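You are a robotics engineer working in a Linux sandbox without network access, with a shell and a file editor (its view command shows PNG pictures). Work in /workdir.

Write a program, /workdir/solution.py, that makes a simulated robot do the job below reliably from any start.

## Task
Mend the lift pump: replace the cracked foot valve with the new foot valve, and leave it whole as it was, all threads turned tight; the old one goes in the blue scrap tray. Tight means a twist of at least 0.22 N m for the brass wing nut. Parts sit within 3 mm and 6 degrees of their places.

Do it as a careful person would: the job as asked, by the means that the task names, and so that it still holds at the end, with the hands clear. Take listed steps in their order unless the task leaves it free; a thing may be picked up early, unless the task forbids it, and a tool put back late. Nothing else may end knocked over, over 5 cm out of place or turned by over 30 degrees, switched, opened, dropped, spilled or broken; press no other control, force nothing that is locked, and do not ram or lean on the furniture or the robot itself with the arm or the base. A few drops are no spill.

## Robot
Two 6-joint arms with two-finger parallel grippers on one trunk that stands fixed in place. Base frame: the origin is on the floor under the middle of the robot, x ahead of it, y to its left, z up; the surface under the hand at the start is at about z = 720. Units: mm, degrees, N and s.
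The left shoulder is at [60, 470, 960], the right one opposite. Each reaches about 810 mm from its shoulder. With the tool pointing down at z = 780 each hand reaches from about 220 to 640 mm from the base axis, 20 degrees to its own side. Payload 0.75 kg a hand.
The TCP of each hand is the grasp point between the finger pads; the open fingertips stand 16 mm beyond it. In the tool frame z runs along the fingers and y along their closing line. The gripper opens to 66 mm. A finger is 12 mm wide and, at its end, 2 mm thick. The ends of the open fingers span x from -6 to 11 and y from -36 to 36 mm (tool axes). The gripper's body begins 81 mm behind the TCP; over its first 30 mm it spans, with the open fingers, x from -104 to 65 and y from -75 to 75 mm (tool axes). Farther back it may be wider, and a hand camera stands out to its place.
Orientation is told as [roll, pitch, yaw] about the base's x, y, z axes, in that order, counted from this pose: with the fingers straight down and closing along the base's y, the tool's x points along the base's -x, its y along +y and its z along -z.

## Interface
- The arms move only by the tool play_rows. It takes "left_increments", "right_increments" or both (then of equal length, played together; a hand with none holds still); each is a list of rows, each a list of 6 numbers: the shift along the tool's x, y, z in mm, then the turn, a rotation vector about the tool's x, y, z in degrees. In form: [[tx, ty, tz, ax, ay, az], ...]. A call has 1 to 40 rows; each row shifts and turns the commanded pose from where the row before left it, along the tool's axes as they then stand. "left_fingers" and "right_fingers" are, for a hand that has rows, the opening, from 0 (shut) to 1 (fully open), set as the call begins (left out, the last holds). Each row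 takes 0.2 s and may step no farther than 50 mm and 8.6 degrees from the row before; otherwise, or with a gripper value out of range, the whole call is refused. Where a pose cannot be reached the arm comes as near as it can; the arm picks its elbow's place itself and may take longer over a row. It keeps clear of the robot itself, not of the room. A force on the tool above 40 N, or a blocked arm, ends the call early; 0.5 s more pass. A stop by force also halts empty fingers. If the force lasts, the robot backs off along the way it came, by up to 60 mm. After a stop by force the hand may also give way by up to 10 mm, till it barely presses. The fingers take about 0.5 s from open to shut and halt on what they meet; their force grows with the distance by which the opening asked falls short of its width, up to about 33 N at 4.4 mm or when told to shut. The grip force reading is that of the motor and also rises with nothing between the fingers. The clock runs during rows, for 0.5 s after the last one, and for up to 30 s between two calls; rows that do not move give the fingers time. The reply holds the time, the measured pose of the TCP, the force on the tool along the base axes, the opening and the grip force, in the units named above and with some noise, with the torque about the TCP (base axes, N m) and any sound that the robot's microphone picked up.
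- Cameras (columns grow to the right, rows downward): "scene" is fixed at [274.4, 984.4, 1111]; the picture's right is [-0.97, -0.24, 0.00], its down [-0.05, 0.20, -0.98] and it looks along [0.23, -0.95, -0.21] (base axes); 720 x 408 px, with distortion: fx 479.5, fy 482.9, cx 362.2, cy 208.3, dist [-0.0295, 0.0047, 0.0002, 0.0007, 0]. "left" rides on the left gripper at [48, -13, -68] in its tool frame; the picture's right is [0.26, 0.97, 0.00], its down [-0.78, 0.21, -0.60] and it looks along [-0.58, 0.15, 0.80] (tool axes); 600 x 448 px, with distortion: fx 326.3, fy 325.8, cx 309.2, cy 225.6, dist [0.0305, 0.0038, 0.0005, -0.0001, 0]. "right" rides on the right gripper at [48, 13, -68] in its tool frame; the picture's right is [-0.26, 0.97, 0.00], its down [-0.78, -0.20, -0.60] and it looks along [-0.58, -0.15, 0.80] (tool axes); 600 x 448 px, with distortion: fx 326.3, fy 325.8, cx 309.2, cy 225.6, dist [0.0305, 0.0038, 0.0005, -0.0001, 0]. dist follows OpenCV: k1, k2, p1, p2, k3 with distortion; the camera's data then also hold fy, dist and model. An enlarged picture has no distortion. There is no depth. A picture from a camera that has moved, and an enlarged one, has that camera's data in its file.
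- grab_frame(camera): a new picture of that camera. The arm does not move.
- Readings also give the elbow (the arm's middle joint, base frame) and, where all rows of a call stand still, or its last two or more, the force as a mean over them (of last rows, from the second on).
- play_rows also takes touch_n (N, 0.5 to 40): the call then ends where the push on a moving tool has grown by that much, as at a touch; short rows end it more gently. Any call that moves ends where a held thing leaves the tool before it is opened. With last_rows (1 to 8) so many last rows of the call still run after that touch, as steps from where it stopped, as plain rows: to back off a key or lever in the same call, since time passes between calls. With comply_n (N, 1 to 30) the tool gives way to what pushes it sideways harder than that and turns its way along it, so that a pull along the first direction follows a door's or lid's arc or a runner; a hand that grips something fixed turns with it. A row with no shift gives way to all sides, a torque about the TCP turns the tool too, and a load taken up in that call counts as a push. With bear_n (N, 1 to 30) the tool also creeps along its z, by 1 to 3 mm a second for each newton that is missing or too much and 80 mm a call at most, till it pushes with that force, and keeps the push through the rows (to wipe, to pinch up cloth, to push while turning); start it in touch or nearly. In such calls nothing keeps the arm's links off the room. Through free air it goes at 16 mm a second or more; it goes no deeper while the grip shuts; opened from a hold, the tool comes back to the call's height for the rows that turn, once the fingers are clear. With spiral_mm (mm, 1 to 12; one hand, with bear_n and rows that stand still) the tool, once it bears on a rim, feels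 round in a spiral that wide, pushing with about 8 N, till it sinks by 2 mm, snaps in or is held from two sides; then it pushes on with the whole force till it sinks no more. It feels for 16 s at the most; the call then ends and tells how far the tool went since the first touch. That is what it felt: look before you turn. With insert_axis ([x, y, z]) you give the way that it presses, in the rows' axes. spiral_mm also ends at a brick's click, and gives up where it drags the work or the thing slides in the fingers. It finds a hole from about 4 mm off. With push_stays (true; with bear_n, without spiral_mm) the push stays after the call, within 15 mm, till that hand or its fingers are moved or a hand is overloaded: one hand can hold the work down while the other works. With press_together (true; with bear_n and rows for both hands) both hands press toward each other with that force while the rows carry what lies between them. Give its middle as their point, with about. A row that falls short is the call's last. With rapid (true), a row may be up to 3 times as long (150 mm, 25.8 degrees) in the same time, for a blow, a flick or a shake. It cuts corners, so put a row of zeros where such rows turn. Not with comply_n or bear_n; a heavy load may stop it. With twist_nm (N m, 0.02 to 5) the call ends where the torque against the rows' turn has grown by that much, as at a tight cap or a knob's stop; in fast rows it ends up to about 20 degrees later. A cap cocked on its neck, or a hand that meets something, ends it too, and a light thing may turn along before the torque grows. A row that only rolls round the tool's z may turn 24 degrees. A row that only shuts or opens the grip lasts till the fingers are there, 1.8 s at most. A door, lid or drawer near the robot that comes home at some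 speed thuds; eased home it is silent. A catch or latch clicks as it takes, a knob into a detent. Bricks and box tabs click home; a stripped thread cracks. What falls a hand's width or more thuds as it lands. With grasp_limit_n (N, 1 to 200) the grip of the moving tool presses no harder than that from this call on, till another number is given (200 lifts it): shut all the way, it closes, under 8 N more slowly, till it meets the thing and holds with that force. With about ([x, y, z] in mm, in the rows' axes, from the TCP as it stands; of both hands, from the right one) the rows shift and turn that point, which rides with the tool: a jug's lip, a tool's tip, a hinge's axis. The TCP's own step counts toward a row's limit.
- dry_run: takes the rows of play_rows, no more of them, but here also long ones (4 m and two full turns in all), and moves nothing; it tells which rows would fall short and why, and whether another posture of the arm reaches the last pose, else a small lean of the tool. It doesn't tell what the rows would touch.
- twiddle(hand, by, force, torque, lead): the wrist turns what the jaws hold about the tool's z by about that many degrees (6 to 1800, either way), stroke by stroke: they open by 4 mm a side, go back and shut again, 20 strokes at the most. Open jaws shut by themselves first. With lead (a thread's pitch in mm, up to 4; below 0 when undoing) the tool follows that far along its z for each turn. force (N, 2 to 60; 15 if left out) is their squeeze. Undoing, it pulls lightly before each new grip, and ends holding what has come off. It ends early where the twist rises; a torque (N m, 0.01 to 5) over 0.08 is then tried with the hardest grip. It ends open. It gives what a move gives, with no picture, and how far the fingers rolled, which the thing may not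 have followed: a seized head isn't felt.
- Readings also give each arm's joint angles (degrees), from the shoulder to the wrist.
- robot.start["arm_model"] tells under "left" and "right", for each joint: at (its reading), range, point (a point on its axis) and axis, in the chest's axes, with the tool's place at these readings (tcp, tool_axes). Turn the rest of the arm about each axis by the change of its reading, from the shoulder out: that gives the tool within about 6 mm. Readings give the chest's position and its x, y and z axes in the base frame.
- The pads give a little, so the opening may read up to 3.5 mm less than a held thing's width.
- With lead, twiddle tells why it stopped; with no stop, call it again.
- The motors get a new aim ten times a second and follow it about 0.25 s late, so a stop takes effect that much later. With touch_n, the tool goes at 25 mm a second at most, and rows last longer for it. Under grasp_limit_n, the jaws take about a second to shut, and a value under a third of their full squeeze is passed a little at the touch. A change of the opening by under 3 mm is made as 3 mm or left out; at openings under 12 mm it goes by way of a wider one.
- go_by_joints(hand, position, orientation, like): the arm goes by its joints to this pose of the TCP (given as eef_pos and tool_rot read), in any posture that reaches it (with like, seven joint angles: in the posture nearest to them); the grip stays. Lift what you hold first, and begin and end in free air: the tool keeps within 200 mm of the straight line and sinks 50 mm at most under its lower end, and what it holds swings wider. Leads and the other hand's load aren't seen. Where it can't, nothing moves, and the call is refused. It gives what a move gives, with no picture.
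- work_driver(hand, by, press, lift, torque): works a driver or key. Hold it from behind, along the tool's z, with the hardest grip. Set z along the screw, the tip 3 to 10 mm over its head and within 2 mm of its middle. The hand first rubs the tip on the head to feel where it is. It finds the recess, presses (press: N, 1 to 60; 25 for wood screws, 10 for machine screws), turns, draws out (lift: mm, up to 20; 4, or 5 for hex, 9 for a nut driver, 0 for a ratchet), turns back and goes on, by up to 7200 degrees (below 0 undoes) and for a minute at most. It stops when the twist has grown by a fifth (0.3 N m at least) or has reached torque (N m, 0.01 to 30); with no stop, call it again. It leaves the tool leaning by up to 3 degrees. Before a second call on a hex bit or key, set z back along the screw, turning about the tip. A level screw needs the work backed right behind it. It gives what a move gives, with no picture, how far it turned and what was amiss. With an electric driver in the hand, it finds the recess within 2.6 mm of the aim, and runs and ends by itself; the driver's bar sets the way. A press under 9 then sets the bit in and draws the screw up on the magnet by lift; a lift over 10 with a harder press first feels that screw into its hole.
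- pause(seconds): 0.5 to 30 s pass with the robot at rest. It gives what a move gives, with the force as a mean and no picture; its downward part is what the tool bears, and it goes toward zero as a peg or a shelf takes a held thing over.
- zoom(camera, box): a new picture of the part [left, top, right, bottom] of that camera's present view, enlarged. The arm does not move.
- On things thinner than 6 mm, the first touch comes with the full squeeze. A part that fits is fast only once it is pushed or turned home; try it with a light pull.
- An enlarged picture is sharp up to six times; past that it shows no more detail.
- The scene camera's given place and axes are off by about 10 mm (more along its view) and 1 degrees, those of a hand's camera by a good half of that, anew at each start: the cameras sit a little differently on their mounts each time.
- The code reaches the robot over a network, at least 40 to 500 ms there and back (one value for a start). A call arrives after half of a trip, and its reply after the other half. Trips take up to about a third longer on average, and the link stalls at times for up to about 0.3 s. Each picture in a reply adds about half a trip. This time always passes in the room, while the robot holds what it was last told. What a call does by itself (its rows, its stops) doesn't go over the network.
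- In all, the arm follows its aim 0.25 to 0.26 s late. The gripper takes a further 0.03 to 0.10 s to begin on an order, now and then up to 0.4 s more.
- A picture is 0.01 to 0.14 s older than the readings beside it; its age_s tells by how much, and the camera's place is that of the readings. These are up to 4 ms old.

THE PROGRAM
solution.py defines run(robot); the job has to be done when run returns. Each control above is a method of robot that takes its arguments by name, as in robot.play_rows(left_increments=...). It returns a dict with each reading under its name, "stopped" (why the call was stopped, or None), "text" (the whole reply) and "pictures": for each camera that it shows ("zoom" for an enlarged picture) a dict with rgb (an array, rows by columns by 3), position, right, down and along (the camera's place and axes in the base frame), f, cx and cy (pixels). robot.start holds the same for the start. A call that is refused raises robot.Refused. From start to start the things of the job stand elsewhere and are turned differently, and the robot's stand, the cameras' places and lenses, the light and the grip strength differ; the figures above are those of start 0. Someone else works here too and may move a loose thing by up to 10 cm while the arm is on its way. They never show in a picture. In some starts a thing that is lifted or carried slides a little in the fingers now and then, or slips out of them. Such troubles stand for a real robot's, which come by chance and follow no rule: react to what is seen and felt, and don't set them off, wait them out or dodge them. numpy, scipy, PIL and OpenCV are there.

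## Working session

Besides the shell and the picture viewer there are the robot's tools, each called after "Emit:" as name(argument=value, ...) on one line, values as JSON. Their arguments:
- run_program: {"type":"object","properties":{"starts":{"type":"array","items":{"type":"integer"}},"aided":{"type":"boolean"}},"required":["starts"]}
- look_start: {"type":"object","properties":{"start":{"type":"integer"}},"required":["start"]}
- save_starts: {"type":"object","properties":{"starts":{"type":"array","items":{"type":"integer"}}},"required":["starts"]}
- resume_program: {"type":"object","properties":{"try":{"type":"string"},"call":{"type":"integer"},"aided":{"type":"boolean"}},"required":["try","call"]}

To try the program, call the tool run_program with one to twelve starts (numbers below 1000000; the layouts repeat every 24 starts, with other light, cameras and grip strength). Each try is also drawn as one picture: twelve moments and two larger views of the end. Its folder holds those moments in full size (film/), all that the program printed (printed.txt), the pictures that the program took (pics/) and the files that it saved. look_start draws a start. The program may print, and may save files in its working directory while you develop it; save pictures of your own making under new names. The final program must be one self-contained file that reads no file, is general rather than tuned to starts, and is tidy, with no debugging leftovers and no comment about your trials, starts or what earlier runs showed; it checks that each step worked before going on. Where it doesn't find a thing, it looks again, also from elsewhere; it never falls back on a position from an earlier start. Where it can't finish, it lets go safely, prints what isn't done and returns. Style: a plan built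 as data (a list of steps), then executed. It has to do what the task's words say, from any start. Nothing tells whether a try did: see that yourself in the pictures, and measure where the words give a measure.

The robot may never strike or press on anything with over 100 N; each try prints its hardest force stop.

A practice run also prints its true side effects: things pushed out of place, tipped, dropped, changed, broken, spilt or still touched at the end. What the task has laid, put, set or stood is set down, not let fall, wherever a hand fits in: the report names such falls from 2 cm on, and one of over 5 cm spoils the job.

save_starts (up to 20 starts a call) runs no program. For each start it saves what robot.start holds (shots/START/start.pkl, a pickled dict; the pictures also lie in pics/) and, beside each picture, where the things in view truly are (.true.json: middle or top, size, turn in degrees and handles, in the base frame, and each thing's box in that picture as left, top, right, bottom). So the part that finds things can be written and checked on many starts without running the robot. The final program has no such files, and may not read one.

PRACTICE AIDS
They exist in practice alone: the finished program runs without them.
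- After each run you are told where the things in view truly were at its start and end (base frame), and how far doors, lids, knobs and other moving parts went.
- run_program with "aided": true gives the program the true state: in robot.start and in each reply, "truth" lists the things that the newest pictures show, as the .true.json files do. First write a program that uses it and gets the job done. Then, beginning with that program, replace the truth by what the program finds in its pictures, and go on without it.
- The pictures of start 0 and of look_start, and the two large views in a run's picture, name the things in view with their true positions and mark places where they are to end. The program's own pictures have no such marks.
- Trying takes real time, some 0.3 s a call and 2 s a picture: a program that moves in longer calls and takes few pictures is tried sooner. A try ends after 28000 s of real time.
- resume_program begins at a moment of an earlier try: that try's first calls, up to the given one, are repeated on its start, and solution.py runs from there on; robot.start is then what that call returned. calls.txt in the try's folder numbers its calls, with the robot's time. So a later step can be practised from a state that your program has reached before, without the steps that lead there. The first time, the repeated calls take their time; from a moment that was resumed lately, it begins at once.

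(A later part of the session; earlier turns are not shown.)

Emit:
run_program(starts=[1020,1021,1022,1023,1024,1025,1026,1027,1028,1029,1030,1031])

```text
start 1020: the program ran to its end; ended at 1222 s after 776 calls; force stops 0; side effects: none; picture: runs/050_start1020/film.png
truly, at the start (base frame, mm): new foot valve middle [426.0, 270.0, 732.0], turned -95.0 degrees; pump barrel middle [532.0, 280.0, 810.0], turned -90.0 degrees; pump plunger middle [555.0, 280.0, 844.0], turned -90.0 degrees; pump head middle [555.0, 280.0, 872.0], turned -90.0 degrees; brass wing nut middle [555.0, 332.0, 884.0], turned -90.0 degrees; brass wing nut middle [555.0, 228.0, 884.0], turned -90.0 degrees; red pump knob middle [555.0, 280.0, 913.0], turned -90.0 degrees; blue scrap tray top [480.0, -40.0, 724.0], turned -90.0 degrees; blue scrap tray middle [480.0, -40.0, 734.0], turned -90.0 degrees
truly, at the end (base frame, mm): pump barrel middle [530.0, 280.0, 810.0], turned -89.0 degrees; pump plunger middle [554.0, 281.0, 844.0], turned -89.0 degrees; pump head middle [554.0, 280.0, 872.0], turned -90.0 degrees; brass wing nut middle [555.0, 332.0, 884.0], turned -1.0 degrees; brass wing nut middle [555.0, 228.0, 884.0], turned -164.0 degrees; red pump knob middle [554.0, 280.0, 913.0], turned -98.0 degrees; cracked foot valve middle [486.0, -25.0, 736.0], turned -106.0 degrees; brass bush middle [375.0, -546.0, 731.0], turned -90.0 degrees; brass bush middle [445.0, -540.0, 731.0], turned -90.0 degrees; pale roller middle [570.0, -547.0, 793.0], turned -90.0 degrees; brass bush middle [375.0, -614.0, 731.0], turned -90.0 degrees; brass bush middle [445.0, -608.0, 731.0], turned -90.0 degrees; pale roller middle [570.0, -625.0, 793.0], turned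 -90.0 degrees; brass bush middle [375.0, -682.0, 731.0], turned -90.0 degrees; brass bush middle [445.0, -676.0, 731.0], turned -90.0 degrees; leaflet middle [742.0, 141.0, 853.0], turned -96.0 degrees
measure the pump
find the new valve
find the tray
pull the knob off
push the plunger down
unscrew the left wing nut
unscrew the right wing nut
  a part slipped out of the fingers
lift off the barrel with its head and plunger
lay the cracked valve in the tray
seat the new valve
put the barrel back with its head and plunger
start the left wing nut
run the left wing nut down
start the right wing nut
screw the right wing nut tight
screw the left wing nut tight
try the right wing nut again
put the knob on the plunger
press the knob home
see that the cracked valve lies in the tray
look the pump over
The pump is mended and the cracked valve lies in the tray.

start 1021: the program ran to its end; ended at 1239 s after 725 calls; force stops 0; side effects: none; picture: runs/050_start1021/film.png
truly, at the start (base frame, mm): new foot valve middle [328.0, 413.0, 732.0], turned 40.0 degrees; pump barrel middle [432.0, 330.0, 810.0], turned -90.0 degrees; pump plunger middle [455.0, 330.0, 844.0], turned -90.0 degrees; pump head middle [455.0, 330.0, 872.0], turned -90.0 degrees; brass wing nut middle [455.0, 382.0, 884.0], turned -90.0 degrees; brass wing nut middle [455.0, 278.0, 884.0], turned -90.0 degrees; red pump knob middle [455.0, 330.0, 913.0], turned -90.0 degrees; blue scrap tray top [380.0, 10.0, 724.0], turned -90.0 degrees; blue scrap tray middle [380.0, 10.0, 734.0], turned -90.0 degrees
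truly, at the end (base frame, mm): pump barrel middle [433.0, 331.0, 810.0], turned -91.0 degrees; pump plunger middle [456.0, 331.0, 844.0], turned -91.0 degrees; pump head middle [456.0, 330.0, 872.0], turned -90.0 degrees; brass wing nut middle [455.0, 382.0, 884.0], turned -61.0 degrees; brass wing nut middle [455.0, 278.0, 884.0], turned -19.0 degrees; red pump knob middle [456.0, 331.0, 913.0], turned -75.0 degrees; cracked foot valve middle [383.0, 11.0, 736.0], turned -166.0 degrees; blue scrap tray top [380.0, 10.0, 724.0], turned -90.0 degrees; pale roller middle [470.0, -497.0, 793.0], turned -90.0 degrees; pale roller middle [470.0, -575.0, 793.0], turned -90.0 degrees; brass bush middle [345.0, -490.0, 731.0], turned -90.0 degrees; brass bush middle [345.0, -558.0, 731.0], turned -90.0 degrees; brass bush middle [275.0, -496.0, 731.0], turned -90.0 degrees; dark king roller middle [470.0, -653.0, 805.0], turned -90.0 degrees; roller holder middle [470.0, -575.0, 734.0], turned -90.0 degrees; brass bush middle [275.0, -564.0, 731.0], turned -90.0 degrees
measure the pump
find the new valve
find the tray
pull the knob off
push the plunger down
unscrew the left wing nut
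unscrew the right wing nut
lift off the barrel with its head and plunger
lay the cracked valve in the tray
seat the new valve
put the barrel back with its head and plunger
start the left wing nut
run the left wing nut down
start the right wing nut
screw the right wing nut tight
screw the left wing nut tight
try the right wing nut again
put the knob on the plunger
  the knob does not lie as it seemed to
press the knob home
see that the cracked valve lies in the tray
look the pump over
The pump is mended and the cracked valve lies in the tray.

start 1022: the program ran to its end; ended at 1144 s after 696 calls; force stops 0; side effects: none; picture: runs/050_start1022/film.png
truly, at the start (base frame, mm): new foot valve middle [335.0, 260.0, 732.0], turned 5.0 degrees; pump barrel middle [432.0, 280.0, 810.0], turned -90.0 degrees; pump plunger middle [455.0, 280.0, 844.0], turned -90.0 degrees; pump head middle [455.0, 280.0, 872.0], turned -90.0 degrees; brass wing nut middle [455.0, 332.0, 884.0], turned -90.0 degrees; brass wing nut middle [455.0, 228.0, 884.0], turned -90.0 degrees; red pump knob middle [455.0, 280.0, 913.0], turned -90.0 degrees; blue scrap tray top [380.0, -40.0, 724.0], turned -90.0 degrees; pale roller middle [470.0, -547.0, 793.0], turned -90.0 degrees; pale roller middle [470.0, -625.0, 793.0], turned -90.0 degrees; brass bush middle [345.0, -540.0, 731.0], turned -90.0 degrees; brass bush middle [275.0, -546.0, 731.0], turned -90.0 degrees; brass bush middle [345.0, -608.0, 731.0], turned -90.0 degrees; roller holder middle [470.0, -625.0, 734.0], turned -90.0 degrees; dark king roller middle [470.0, -703.0, 805.0], turned -90.0 degrees; brass bush middle [275.0, -614.0, 731.0], turned -90.0 degrees
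truly, at the end (base frame, mm): pump barrel middle [430.0, 280.0, 810.0], turned -91.0 degrees; pump plunger middle [454.0, 280.0, 844.0], turned -91.0 degrees; pump head middle [454.0, 280.0, 872.0], turned -90.0 degrees; brass wing nut middle [455.0, 332.0, 884.0], turned -111.0 degrees; brass wing nut middle [455.0, 228.0, 884.0], turned -54.0 degrees; red pump knob middle [454.0, 280.0, 913.0], turned -101.0 degrees; cracked foot valve middle [384.0, -21.0, 736.0], turned -179.0 degrees; blue scrap tray top [380.0, -40.0, 724.0], turned -90.0 degrees; pale roller middle [470.0, -547.0, 793.0], turned -90.0 degrees; pale roller middle [470.0, -625.0, 793.0], turned -90.0 degrees; brass bush middle [345.0, -540.0, 731.0], turned -90.0 degrees; brass bush middle [275.0, -546.0, 731.0], turned -90.0 degrees; brass bush middle [345.0, -608.0, 731.0], turned -90.0 degrees; roller holder middle [470.0, -625.0, 734.0], turned -90.0 degrees; dark king roller middle [470.0, -703.0, 805.0], turned -90.0 degrees; brass bush middle [275.0, -614.0, 731.0], turned -90.0 degrees
measure the pump
find the new valve
find the tray
pull the knob off
push the plunger down
unscrew the left wing nut
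unscrew the right wing nut
lift off the barrel with its head and plunger
  the barrel is not in the fingers as it should be
  a part slipped out of the fingers
lay the cracked valve in the tray
seat the new valve
put the barrel back with its head and plunger
start the left wing nut
run the left wing nut down
start the right wing nut
  a part slipped out of the fingers
screw the right wing nut tight
screw the left wing nut tight
try the right wing nut again
put the knob on the plunger
press the knob home
see that the cracked valve lies in the tray
look the pump over
The pump is mended and the cracked valve lies in the tray.

start 1023: the program ran to its end; ended at 906 s after 522 calls; force stops 6, the hardest at 59 N; side effects: none; picture: runs/050_start1023/film.png
truly, at the start (base frame, mm): new foot valve middle [353.0, 268.0, 732.0], turned 154.0 degrees; pump barrel middle [532.0, 280.0, 810.0], turned -90.0 degrees; pump plunger middle [555.0, 280.0, 844.0], turned -90.0 degrees; pump head middle [555.0, 280.0, 872.0], turned -90.0 degrees; brass wing nut middle [555.0, 332.0, 884.0], turned -90.0 degrees; brass wing nut middle [555.0, 228.0, 884.0], turned -90.0 degrees; red pump knob middle [555.0, 280.0, 913.0], turned -90.0 degrees; blue scrap tray top [480.0, -40.0, 724.0], turned -90.0 degrees; blue scrap tray middle [480.0, -40.0, 734.0], turned -90.0 degrees
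truly, at the end (base frame, mm): new foot valve middle [554.0, 281.0, 768.0], turned 162.0 degrees; pump barrel middle [399.0, 487.0, 770.0], turned -62.0 degrees; pump plunger middle [421.0, 499.0, 799.0], turned -61.0 degrees; pump head middle [423.0, 500.0, 832.0], turned -41.0 degrees; brass wing nut middle [518.0, 457.0, 733.0], turned -44.0 degrees; brass wing nut middle [420.0, 162.0, 733.0], turned -65.0 degrees; red pump knob middle [416.0, 399.0, 738.0], turned -86.0 degrees; cracked foot valve middle [481.0, -22.0, 736.0], turned -105.0 degrees; blue scrap tray top [480.0, -40.0, 724.0], turned -90.0 degrees; brass bush middle [375.0, -546.0, 731.0], turned -90.0 degrees; brass bush middle [445.0, -540.0, 731.0], turned -90.0 degrees; pale roller middle [570.0, -547.0, 793.0], turned -90.0 degrees; brass bush middle [375.0, -614.0, 731.0], turned -90.0 degrees; brass bush middle [445.0, -608.0, 731.0], turned -90.0 degrees; pale roller middle [570.0, -625.0, 793.0], turned -90.0 degrees; leaflet middle [743.0, 327.0, 853.0], turned -76.0 degrees
measure the pump
find the new valve
find the tray
pull the knob off
push the plunger down
unscrew the left wing nut
unscrew the right wing nut
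  a part slipped out of the fingers
lift off the barrel with its head and plunger
lay the cracked valve in the tray
seat the new valve
put the barrel back with its head and plunger
  a part slipped out of the fingers
  the fingers missed the barrel
  the fingers missed the barrel
  the fingers missed the barrel
  the fingers missed the barrel
  the fingers missed the barrel
Stopped: the fingers missed the barrel. Not done: put the barrel back with its head and plunger; start the left wing nut; run the left wing nut down; start the right wing nut; screw the right wing nut tight; screw the left wing nut tight; try the right wing nut again; put the knob on the plunger; press the knob home; see that the cracked valve lies in the tray; look the pump over.

start 1024: the program ran to its end; ended at 1187 s after 684 calls; force stops 0; side effects: none; picture: runs/050_start1024/film.png
truly, at the start (base frame, mm): new foot valve middle [351.0, 443.0, 732.0], turned 23.0 degrees; pump barrel middle [432.0, 280.0, 810.0], turned -90.0 degrees; pump plunger middle [455.0, 280.0, 844.0], turned -90.0 degrees; pump head middle [455.0, 280.0, 872.0], turned -90.0 degrees; brass wing nut middle [455.0, 332.0, 884.0], turned -90.0 degrees; brass wing nut middle [455.0, 228.0, 884.0], turned -90.0 degrees; red pump knob middle [455.0, 280.0, 913.0], turned -90.0 degrees; blue scrap tray top [380.0, -40.0, 724.0], turned -90.0 degrees; pale roller middle [470.0, -547.0, 793.0], turned -90.0 degrees; pale roller middle [470.0, -625.0, 793.0], turned -90.0 degrees; brass bush middle [345.0, -540.0, 731.0], turned -90.0 degrees; brass bush middle [275.0, -546.0, 731.0], turned -90.0 degrees; brass bush middle [345.0, -608.0, 731.0], turned -90.0 degrees; roller holder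 middle [470.0, -625.0, 734.0], turned -90.0 degrees; dark king roller middle [470.0, -703.0, 805.0], turned -90.0 degrees; brass bush middle [275.0, -614.0, 731.0], turned -90.0 degrees
truly, at the end (base frame, mm): pump barrel middle [432.0, 281.0, 810.0], turned -90.0 degrees; pump plunger middle [455.0, 281.0, 844.0], turned -91.0 degrees; pump head middle [455.0, 281.0, 872.0], turned -90.0 degrees; brass wing nut middle [455.0, 332.0, 884.0], turned 23.0 degrees; brass wing nut middle [455.0, 228.0, 884.0], turned -87.0 degrees; red pump knob middle [455.0, 281.0, 913.0], turned -91.0 degrees; cracked foot valve middle [381.0, -23.0, 736.0], turned 179.0 degrees; blue scrap tray top [380.0, -40.0, 724.0], turned -90.0 degrees; pale roller middle [470.0, -547.0, 793.0], turned -90.0 degrees; pale roller middle [470.0, -625.0, 793.0], turned -90.0 degrees; brass bush middle [345.0, -540.0, 731.0], turned -90.0 degrees; brass bush middle [275.0, -546.0, 731.0], turned -90.0 degrees; brass bush middle [345.0, -608.0, 731.0], turned -90.0 degrees; roller holder middle [470.0, -625.0, 734.0], turned -90.0 degrees; dark king roller middle [470.0, -703.0, 805.0], turned -90.0 degrees; brass bush middle [275.0, -614.0, 731.0], turned -90.0 degrees
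measure the pump
find the new valve
find the tray
pull the knob off
push the plunger down
unscrew the left wing nut
unscrew the right wing nut
lift off the barrel with its head and plunger
lay the cracked valve in the tray
seat the new valve
  the fingers missed the new valve
put the barrel back with its head and plunger
start the left wing nut
run the left wing nut down
start the right wing nut
screw the right wing nut tight
screw the left wing nut tight
try the right wing nut again
put the knob on the plunger
press the knob home
see that the cracked valve lies in the tray
look the pump over
The pump is mended and the cracked valve lies in the tray.

start 1025: the program ran to its end; ended at 1264 s after 816 calls; force stops 0; side effects: none; picture: runs/050_start1025/film.png
truly, at the start (base frame, mm): new foot valve middle [399.0, 271.0, 732.0], turned -156.0 degrees; pump barrel middle [532.0, 280.0, 810.0], turned -90.0 degrees; pump plunger middle [555.0, 280.0, 844.0], turned -90.0 degrees; pump head middle [555.0, 280.0, 872.0], turned -90.0 degrees; brass wing nut middle [555.0, 332.0, 884.0], turned -90.0 degrees; brass wing nut middle [555.0, 228.0, 884.0], turned -90.0 degrees; red pump knob middle [555.0, 280.0, 913.0], turned -90.0 degrees; blue scrap tray top [480.0, -40.0, 724.0], turned -90.0 degrees; brass bush middle [375.0, -546.0, 731.0], turned -90.0 degrees; brass bush middle [445.0, -540.0, 731.0], turned -90.0 degrees; pale roller middle [570.0, -547.0, 793.0], turned -90.0 degrees; brass bush middle [375.0, -614.0, 731.0], turned -90.0 degrees; brass bush middle [445.0, -608.0, 731.0], turned -90.0 degrees; pale roller middle [570.0, -625.0, 793.0], turned -90.0 degrees; brass bush middle [445.0, -676.0, 731.0], turned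 -90.0 degrees; brass bush middle [375.0, -682.0, 731.0], turned -90.0 degrees
truly, at the end (base frame, mm): pump barrel middle [531.0, 279.0, 810.0], turned -91.0 degrees; pump plunger middle [554.0, 279.0, 845.0], turned -92.0 degrees; pump head middle [555.0, 279.0, 872.0], turned -90.0 degrees; brass wing nut middle [555.0, 332.0, 884.0], turned 12.0 degrees; brass wing nut middle [555.0, 228.0, 884.0], turned -60.0 degrees; red pump knob middle [555.0, 280.0, 913.0], turned -94.0 degrees; cracked foot valve middle [484.0, -57.0, 736.0], turned 78.0 degrees; blue scrap tray top [480.0, -40.0, 724.0], turned -90.0 degrees; brass bush middle [375.0, -546.0, 731.0], turned -90.0 degrees; brass bush middle [445.0, -540.0, 731.0], turned -90.0 degrees; pale roller middle [570.0, -547.0, 793.0], turned -90.0 degrees; brass bush middle [375.0, -614.0, 731.0], turned -90.0 degrees; brass bush middle [445.0, -608.0, 731.0], turned -90.0 degrees; pale roller middle [570.0, -625.0, 793.0], turned -90.0 degrees; brass bush middle [445.0, -676.0, 731.0], turned -90.0 degrees; brass bush middle [375.0, -682.0, 731.0], turned -90.0 degrees
measure the pump
find the new valve
find the tray
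pull the knob off
push the plunger down
unscrew the left wing nut
unscrew the right wing nut
lift off the barrel with its head and plunger
lay the cracked valve in the tray
seat the new valve
put the barrel back with its head and plunger
start the left wing nut
run the left wing nut down
start the right wing nut
screw the right wing nut tight
screw the left wing nut tight
try the right wing nut again
put the knob on the plunger
press the knob home
see that the cracked valve lies in the tray
look the pump over
The pump is mended and the cracked valve lies in the tray.

start 1026: the program ran to its end; ended at 1231 s after 771 calls; force stops 0; side effects: none; picture: runs/050_start1026/film.png
truly, at the start (base frame, mm): new foot valve middle [433.0, 305.0, 732.0], turned -167.0 degrees; pump barrel middle [532.0, 280.0, 810.0], turned -90.0 degrees; pump plunger middle [555.0, 280.0, 844.0], turned -90.0 degrees; pump head middle [555.0, 280.0, 872.0], turned -90.0 degrees; brass wing nut middle [555.0, 332.0, 884.0], turned -90.0 degrees; brass wing nut middle [555.0, 228.0, 884.0], turned -90.0 degrees; red pump knob middle [555.0, 280.0, 913.0], turned -90.0 degrees; blue scrap tray top [480.0, -40.0, 724.0], turned -90.0 degrees; brass bush middle [375.0, -546.0, 731.0], turned -90.0 degrees; brass bush middle [445.0, -540.0, 731.0], turned -90.0 degrees; pale roller middle [570.0, -547.0, 793.0], turned -90.0 degrees; brass bush middle [375.0, -614.0, 731.0], turned -90.0 degrees; brass bush middle [445.0, -608.0, 731.0], turned -90.0 degrees; pale roller middle [570.0, -625.0, 793.0], turned -90.0 degrees; brass bush middle [445.0, -676.0, 731.0], turned -90.0 degrees; brass bush middle [375.0, -682.0, 731.0], turned -90.0 degrees
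truly, at the end (base frame, mm): pump barrel middle [533.0, 280.0, 810.0], turned -91.0 degrees; pump plunger middle [556.0, 280.0, 845.0], turned -91.0 degrees; pump head middle [556.0, 280.0, 872.0], turned -90.0 degrees; brass wing nut middle [555.0, 332.0, 885.0], turned 70.0 degrees; brass wing nut middle [555.0, 228.0, 884.0], turned -161.0 degrees; red pump knob middle [556.0, 280.0, 913.0], turned -93.0 degrees; cracked foot valve middle [484.0, -31.0, 736.0], turned -91.0 degrees; blue scrap tray top [480.0, -40.0, 724.0], turned -90.0 degrees; brass bush middle [375.0, -546.0, 731.0], turned -90.0 degrees; brass bush middle [445.0, -540.0, 731.0], turned -90.0 degrees; pale roller middle [570.0, -547.0, 793.0], turned -90.0 degrees; brass bush middle [375.0, -614.0, 731.0], turned -90.0 degrees; brass bush middle [445.0, -608.0, 731.0], turned -90.0 degrees; pale roller middle [570.0, -625.0, 793.0], turned -90.0 degrees; brass bush middle [445.0, -676.0, 731.0], turned -90.0 degrees; brass bush middle [375.0, -682.0, 731.0], turned -90.0 degrees
measure the pump
find the new valve
find the tray
pull the knob off
push the plunger down
unscrew the left wing nut
unscrew the right wing nut
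lift off the barrel with its head and plunger
lay the cracked valve in the tray
seat the new valve
put the barrel back with its head and plunger
start the left wing nut
run the left wing nut down
start the right wing nut
screw the right wing nut tight
screw the left wing nut tight
try the right wing nut again
put the knob on the plunger
press the knob home
see that the cracked valve lies in the tray
look the pump over
The pump is mended and the cracked valve lies in the tray.

start 1027: the program ran to its end; ended at 1302 s after 842 calls; force stops 0; side effects: none; picture: runs/050_start1027/film.png
truly, at the start (base frame, mm): new foot valve middle [303.0, 319.0, 732.0], turned -178.0 degrees; pump barrel middle [432.0, 330.0, 810.0], turned -90.0 degrees; pump head middle [455.0, 330.0, 872.0], turned -90.0 degrees; brass wing nut middle [455.0, 382.0, 884.0], turned -90.0 degrees; brass wing nut middle [455.0, 278.0, 884.0], turned -90.0 degrees; red pump knob middle [455.0, 330.0, 913.0], turned -90.0 degrees; blue scrap tray top [380.0, 10.0, 724.0], turned -90.0 degrees; pale roller middle [470.0, -497.0, 793.0], turned -90.0 degrees; pale roller middle [470.0, -575.0, 793.0], turned -90.0 degrees; brass bush middle [345.0, -490.0, 731.0], turned -90.0 degrees; brass bush middle [345.0, -558.0, 731.0], turned -90.0 degrees; dark king roller middle [470.0, -653.0, 805.0], turned -90.0 degrees; roller holder middle [470.0, -575.0, 734.0], turned -90.0 degrees; brass bush middle [345.0, -626.0, 731.0], turned -90.0 degrees; wing nut middle [300.0, -715.0, 733.0], turned -20.0 degrees
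truly, at the end (base frame, mm): pump barrel middle [432.0, 329.0, 810.0], turned -91.0 degrees; pump plunger middle [456.0, 329.0, 844.0], turned -91.0 degrees; pump head middle [455.0, 329.0, 872.0], turned -90.0 degrees; brass wing nut middle [455.0, 382.0, 884.0], turned 38.0 degrees; brass wing nut middle [455.0, 278.0, 884.0], turned 73.0 degrees; red pump knob middle [456.0, 329.0, 913.0], turned -86.0 degrees; cracked foot valve middle [384.0, 8.0, 736.0], turned -166.0 degrees; pale roller middle [470.0, -497.0, 793.0], turned -90.0 degrees; pale roller middle [470.0, -575.0, 793.0], turned -90.0 degrees; brass bush middle [345.0, -490.0, 731.0], turned -90.0 degrees; brass bush middle [345.0, -558.0, 731.0], turned -90.0 degrees; dark king roller middle [470.0, -653.0, 805.0], turned -90.0 degrees; roller holder middle [470.0, -575.0, 734.0], turned -90.0 degrees; brass bush middle [345.0, -626.0, 731.0], turned -90.0 degrees; leaflet middle [680.0, 314.0, 853.0], turned -81.0 degrees; wing nut middle [300.0, -715.0, 733.0], turned -20.0 degrees
measure the pump
find the new valve
find the tray
pull the knob off
push the plunger down
unscrew the left wing nut
unscrew the right wing nut
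lift off the barrel with its head and plunger
lay the cracked valve in the tray
seat the new valve
put the barrel back with its head and plunger
start the left wing nut
run the left wing nut down
start the right wing nut
  the right nut does not take its thread
  a part slipped out of the fingers
  the right nut does not take its thread
screw the right wing nut tight
screw the left wing nut tight
try the right wing nut again
put the knob on the plunger
press the knob home
see that the cracked valve lies in the tray
look the pump over
The pump is mended and the cracked valve lies in the tray.

start 1028: the program ran to its end; ended at 1984 s after 837 calls; force stops 0; side effects: none; picture: runs/050_start1028/film.png
truly, at the start (base frame, mm): new foot valve middle [303.0, 236.0, 732.0], turned 156.0 degrees; pump barrel middle [432.0, 280.0, 810.0], turned -90.0 degrees; pump head middle [455.0, 280.0, 872.0], turned -90.0 degrees; brass wing nut middle [455.0, 332.0, 884.0], turned -90.0 degrees; brass wing nut middle [455.0, 228.0, 884.0], turned -90.0 degrees; red pump knob middle [455.0, 280.0, 913.0], turned -90.0 degrees; blue scrap tray top [380.0, -40.0, 724.0], turned -90.0 degrees; pale roller middle [470.0, -547.0, 793.0], turned -90.0 degrees; pale roller middle [470.0, -625.0, 793.0], turned -90.0 degrees; brass bush middle [345.0, -540.0, 731.0], turned -90.0 degrees; brass bush middle [345.0, -608.0, 731.0], turned -90.0 degrees; roller holder middle [470.0, -625.0, 734.0], turned -90.0 degrees; dark king roller middle [470.0, -703.0, 805.0], turned -90.0 degrees; brass bush middle [345.0, -676.0, 731.0], turned -90.0 degrees; brass bush middle [275.0, -682.0, 731.0], turned -90.0 degrees; wing nut middle [300.0, -765.0, 733.0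], turned -20.0 degrees
truly, at the end (base frame, mm): new foot valve middle [303.0, 236.0, 732.0], turned 156.0 degrees; pump barrel middle [430.0, 278.0, 810.0], turned -90.0 degrees; pump plunger middle [453.0, 274.0, 845.0], turned -91.0 degrees; pump head middle [456.0, 572.0, 732.0], turned -53.0 degrees; brass wing nut middle [403.0, 101.0, 733.0], turned -64.0 degrees; brass wing nut middle [324.0, 145.0, 733.0], turned -75.0 degrees; red pump knob middle [393.0, 457.0, 738.0], turned -64.0 degrees; blue scrap tray top [380.0, -40.0, 724.0], turned -90.0 degrees; pale roller middle [470.0, -547.0, 793.0], turned -90.0 degrees; pale roller middle [470.0, -625.0, 793.0], turned -90.0 degrees; brass bush middle [345.0, -540.0, 731.0], turned -90.0 degrees; brass bush middle [275.0, -546.0, 731.0], turned -90.0 degrees; brass bush middle [345.0, -608.0, 731.0], turned -90.0 degrees; roller holder middle [470.0, -625.0, 734.0], turned -90.0 degrees; dark king roller middle [470.0, -703.0, 805.0], turned -90.0 degrees; brass bush middle [275.0, -614.0, 731.0], turned -90.0 degrees
measure the pump
find the new valve
find the tray
pull the knob off
push the plunger down
unscrew the left wing nut
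unscrew the right wing nut
lift off the barrel with its head and plunger
  the barrel is not in the fingers as it should be
  the barrel is not in the fingers as it should be
  the hand could not be lined up with the barrel
  the hand could not be lined up with the barrel
  the hand could not be lined up with the barrel
  the hand could not be lined up with the barrel
Stopped: the hand could not be lined up with the barrel. Not done: lift off the barrel with its head and plunger; lay the cracked valve in the tray; seat the new valve; put the barrel back with its head and plunger; start the left wing nut; run the left wing nut down; start the right wing nut; screw the right wing nut tight; screw the left wing nut tight; try the right wing nut again; put the knob on the plunger; press the knob home; see that the cracked valve lies in the tray; look the pump over.

start 1029: the program ran to its end; ended at 1235 s after 691 calls; force stops 0; side effects: none; picture: runs/050_start1029/film.png
truly, at the start (base frame, mm): new foot valve middle [389.0, 350.0, 732.0], turned 29.0 degrees; pump barrel middle [532.0, 280.0, 810.0], turned -90.0 degrees; pump head middle [555.0, 280.0, 872.0], turned -90.0 degrees; brass wing nut middle [555.0, 332.0, 884.0], turned -90.0 degrees; brass wing nut middle [555.0, 228.0, 884.0], turned -90.0 degrees; red pump knob middle [555.0, 280.0, 913.0], turned -90.0 degrees; brass bush middle [375.0, -546.0, 731.0], turned -90.0 degrees; brass bush middle [445.0, -540.0, 731.0], turned -90.0 degrees; pale roller middle [570.0, -547.0, 793.0], turned -90.0 degrees; brass bush middle [375.0, -614.0, 731.0], turned -90.0 degrees; brass bush middle [445.0, -608.0, 731.0], turned -90.0 degrees; pale roller middle [570.0, -625.0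, 793.0], turned -90.0 degrees; brass bush middle [445.0, -676.0, 731.0], turned -90.0 degrees; brass bush middle [375.0, -682.0, 731.0], turned -90.0 degrees; roller holder middle [570.0, -625.0, 734.0], turned -90.0 degrees; dark king roller middle [570.0, -703.0, 805.0], turned -90.0 degrees
truly, at the end (base frame, mm): pump barrel middle [531.0, 280.0, 810.0], turned -90.0 degrees; pump plunger middle [555.0, 281.0, 844.0], turned -87.0 degrees; pump head middle [555.0, 281.0, 872.0], turned -90.0 degrees; brass wing nut middle [555.0, 332.0, 884.0], turned -157.0 degrees; brass wing nut middle [555.0, 228.0, 884.0], turned -110.0 degrees; red pump knob middle [555.0, 281.0, 913.0], turned -90.0 degrees; cracked foot valve middle [485.0, -23.0, 736.0], turned -105.0 degrees; brass bush middle [375.0, -546.0, 731.0], turned -90.0 degrees; brass bush middle [445.0, -540.0, 731.0], turned -90.0 degrees; pale roller middle [570.0, -547.0, 793.0], turned -90.0 degrees; brass bush middle [375.0, -614.0, 731.0], turned -90.0 degrees; brass bush middle [445.0, -608.0, 731.0], turned -90.0 degrees; pale roller middle [570.0, -625.0, 793.0], turned -90.0 degrees; brass bush middle [445.0, -676.0, 731.0], turned -90.0 degrees; brass bush middle [375.0, -682.0, 731.0], turned -90.0 degrees; roller holder middle [570.0, -625.0, 734.0], turned -90.0 degrees
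measure the pump
find the new valve
find the tray
pull the knob off
  a part slipped out of the fingers
push the plunger down
unscrew the left wing nut
  a part slipped out of the fingers
unscrew the right wing nut
  a part slipped out of the fingers
lift off the barrel with its head and plunger
lay the cracked valve in the tray
seat the new valve
put the barrel back with its head and plunger
start the left wing nut
run the left wing nut down
start the right wing nut
screw the right wing nut tight
screw the left wing nut tight
try the right wing nut again
put the knob on the plunger
press the knob home
see that the cracked valve lies in the tray
look the pump over
The pump is mended and the cracked valve lies in the tray.

start 1030: the program ran to its end; ended at 1337 s after 832 calls; force stops 0; side effects: none; picture: runs/050_start1030/film.png
truly, at the start (base frame, mm): new foot valve middle [370.0, 385.0, 732.0], turned 99.0 degrees; pump barrel middle [532.0, 280.0, 810.0], turned -90.0 degrees; pump plunger middle [555.0, 280.0, 844.0], turned -90.0 degrees; pump head middle [555.0, 280.0, 872.0], turned -90.0 degrees; brass wing nut middle [555.0, 332.0, 884.0], turned -90.0 degrees; brass wing nut middle [555.0, 228.0, 884.0], turned -90.0 degrees; red pump knob middle [555.0, 280.0, 913.0], turned -90.0 degrees; blue scrap tray top [480.0, -40.0, 724.0], turned -90.0 degrees; brass bush middle [375.0, -546.0, 731.0], turned -90.0 degrees; brass bush middle [445.0, -540.0, 731.0], turned -90.0 degrees; pale roller middle [570.0, -547.0, 793.0], turned -90.0 degrees; brass bush middle [375.0, -614.0, 731.0], turned -90.0 degrees; brass bush middle [445.0, -608.0, 731.0], turned -90.0 degrees; pale roller middle [570.0, -625.0, 793.0],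 turned -90.0 degrees; brass bush middle [445.0, -676.0, 731.0], turned -90.0 degrees; brass bush middle [375.0, -682.0, 731.0], turned -90.0 degrees
truly, at the end (base frame, mm): pump barrel middle [530.0, 280.0, 810.0], turned -90.0 degrees; pump plunger middle [554.0, 279.0, 844.0], turned -91.0 degrees; pump head middle [554.0, 280.0, 872.0], turned -90.0 degrees; brass wing nut middle [555.0, 332.0, 884.0], turned 31.0 degrees; brass wing nut middle [555.0, 228.0, 884.0], turned -138.0 degrees; red pump knob middle [554.0, 279.0, 913.0], turned -90.0 degrees; cracked foot valve middle [481.0, -23.0, 736.0], turned -105.0 degrees; blue scrap tray top [480.0, -40.0, 724.0], turned -90.0 degrees; brass bush middle [375.0, -546.0, 731.0], turned -90.0 degrees; brass bush middle [445.0, -540.0, 731.0], turned -90.0 degrees; pale roller middle [570.0, -547.0, 793.0], turned -90.0 degrees; brass bush middle [375.0, -614.0, 731.0], turned -90.0 degrees; brass bush middle [445.0, -608.0, 731.0], turned -90.0 degrees; pale roller middle [570.0, -625.0, 793.0], turned -90.0 degrees; brass bush middle [445.0, -676.0, 731.0], turned -90.0 degrees; brass bush middle [375.0, -682.0, 731.0], turned -90.0 degrees
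measure the pump
find the new valve
find the tray
pull the knob off
push the plunger down
unscrew the left wing nut
unscrew the right wing nut
lift off the barrel with its head and plunger
lay the cracked valve in the tray
seat the new valve
put the barrel back with its head and plunger
start the left wing nut
run the left wing nut down
start the right wing nut
screw the right wing nut tight
screw the left wing nut tight
try the right wing nut again
put the knob on the plunger
press the knob home
see that the cracked valve lies in the tray
look the pump over
The pump is mended and the cracked valve lies in the tray.

start 1031: the program ran to its end; ended at 1295 s after 809 calls; force stops 0; side effects: none; picture: runs/050_start1031/film.png
truly, at the start (base frame, mm): new foot valve middle [351.0, 274.0, 732.0], turned 95.0 degrees; pump barrel middle [532.0, 280.0, 810.0], turned -90.0 degrees; pump plunger middle [555.0, 280.0, 844.0], turned -90.0 degrees; pump head middle [555.0, 280.0, 872.0], turned -90.0 degrees; brass wing nut middle [555.0, 332.0, 884.0], turned -90.0 degrees; brass wing nut middle [555.0, 228.0, 884.0], turned -90.0 degrees; red pump knob middle [555.0, 280.0, 913.0], turned -90.0 degrees; blue scrap tray top [480.0, -40.0, 724.0], turned -90.0 degrees; brass bush middle [375.0, -546.0, 731.0], turned -90.0 degrees; brass bush middle [445.0, -540.0, 731.0], turned -90.0 degrees; pale roller middle [570.0, -547.0, 793.0], turned -90.0 degrees; brass bush middle [375.0, -614.0, 731.0], turned -90.0 degrees; brass bush middle [445.0, -608.0, 731.0], turned -90.0 degrees; pale roller middle [570.0, -625.0, 793.0], turned -90.0 degrees; brass bush middle [445.0, -676.0, 731.0], turned -90.0 degrees; brass bush middle [375.0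, -682.0, 731.0], turned -90.0 degrees
truly, at the end (base frame, mm): pump barrel middle [531.0, 281.0, 810.0], turned -91.0 degrees; pump plunger middle [555.0, 280.0, 844.0], turned -91.0 degrees; pump head middle [555.0, 279.0, 872.0], turned -90.0 degrees; brass wing nut middle [555.0, 332.0, 884.0], turned 40.0 degrees; brass wing nut middle [555.0, 228.0, 884.0], turned -111.0 degrees; red pump knob middle [555.0, 280.0, 913.0], turned -90.0 degrees; cracked foot valve middle [475.0, -28.0, 736.0], turned -17.0 degrees; blue scrap tray top [480.0, -40.0, 724.0], turned -90.0 degrees; brass bush middle [375.0, -546.0, 731.0], turned -90.0 degrees; brass bush middle [445.0, -540.0, 731.0], turned -90.0 degrees; pale roller middle [570.0, -547.0, 793.0], turned -90.0 degrees; brass bush middle [375.0, -614.0, 731.0], turned -90.0 degrees; brass bush middle [445.0, -608.0, 731.0], turned -90.0 degrees; pale roller middle [570.0, -625.0, 793.0], turned -90.0 degrees; brass bush middle [445.0, -676.0, 731.0], turned -90.0 degrees; brass bush middle [375.0, -682.0, 731.0], turned -90.0 degrees
measure the pump
find the new valve
find the tray
pull the knob off
push the plunger down
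unscrew the left wing nut
unscrew the right wing nut
lift off the barrel with its head and plunger
lay the cracked valve in the tray
seat the new valve
put the barrel back with its head and plunger
start the left wing nut
run the left wing nut down
start the right wing nut
screw the right wing nut tight
screw the left wing nut tight
try the right wing nut again
put the knob on the plunger
press the knob home
see that the cracked valve lies in the tray
look the pump over
The pump is mended and the cracked valve lies in the tray.
```

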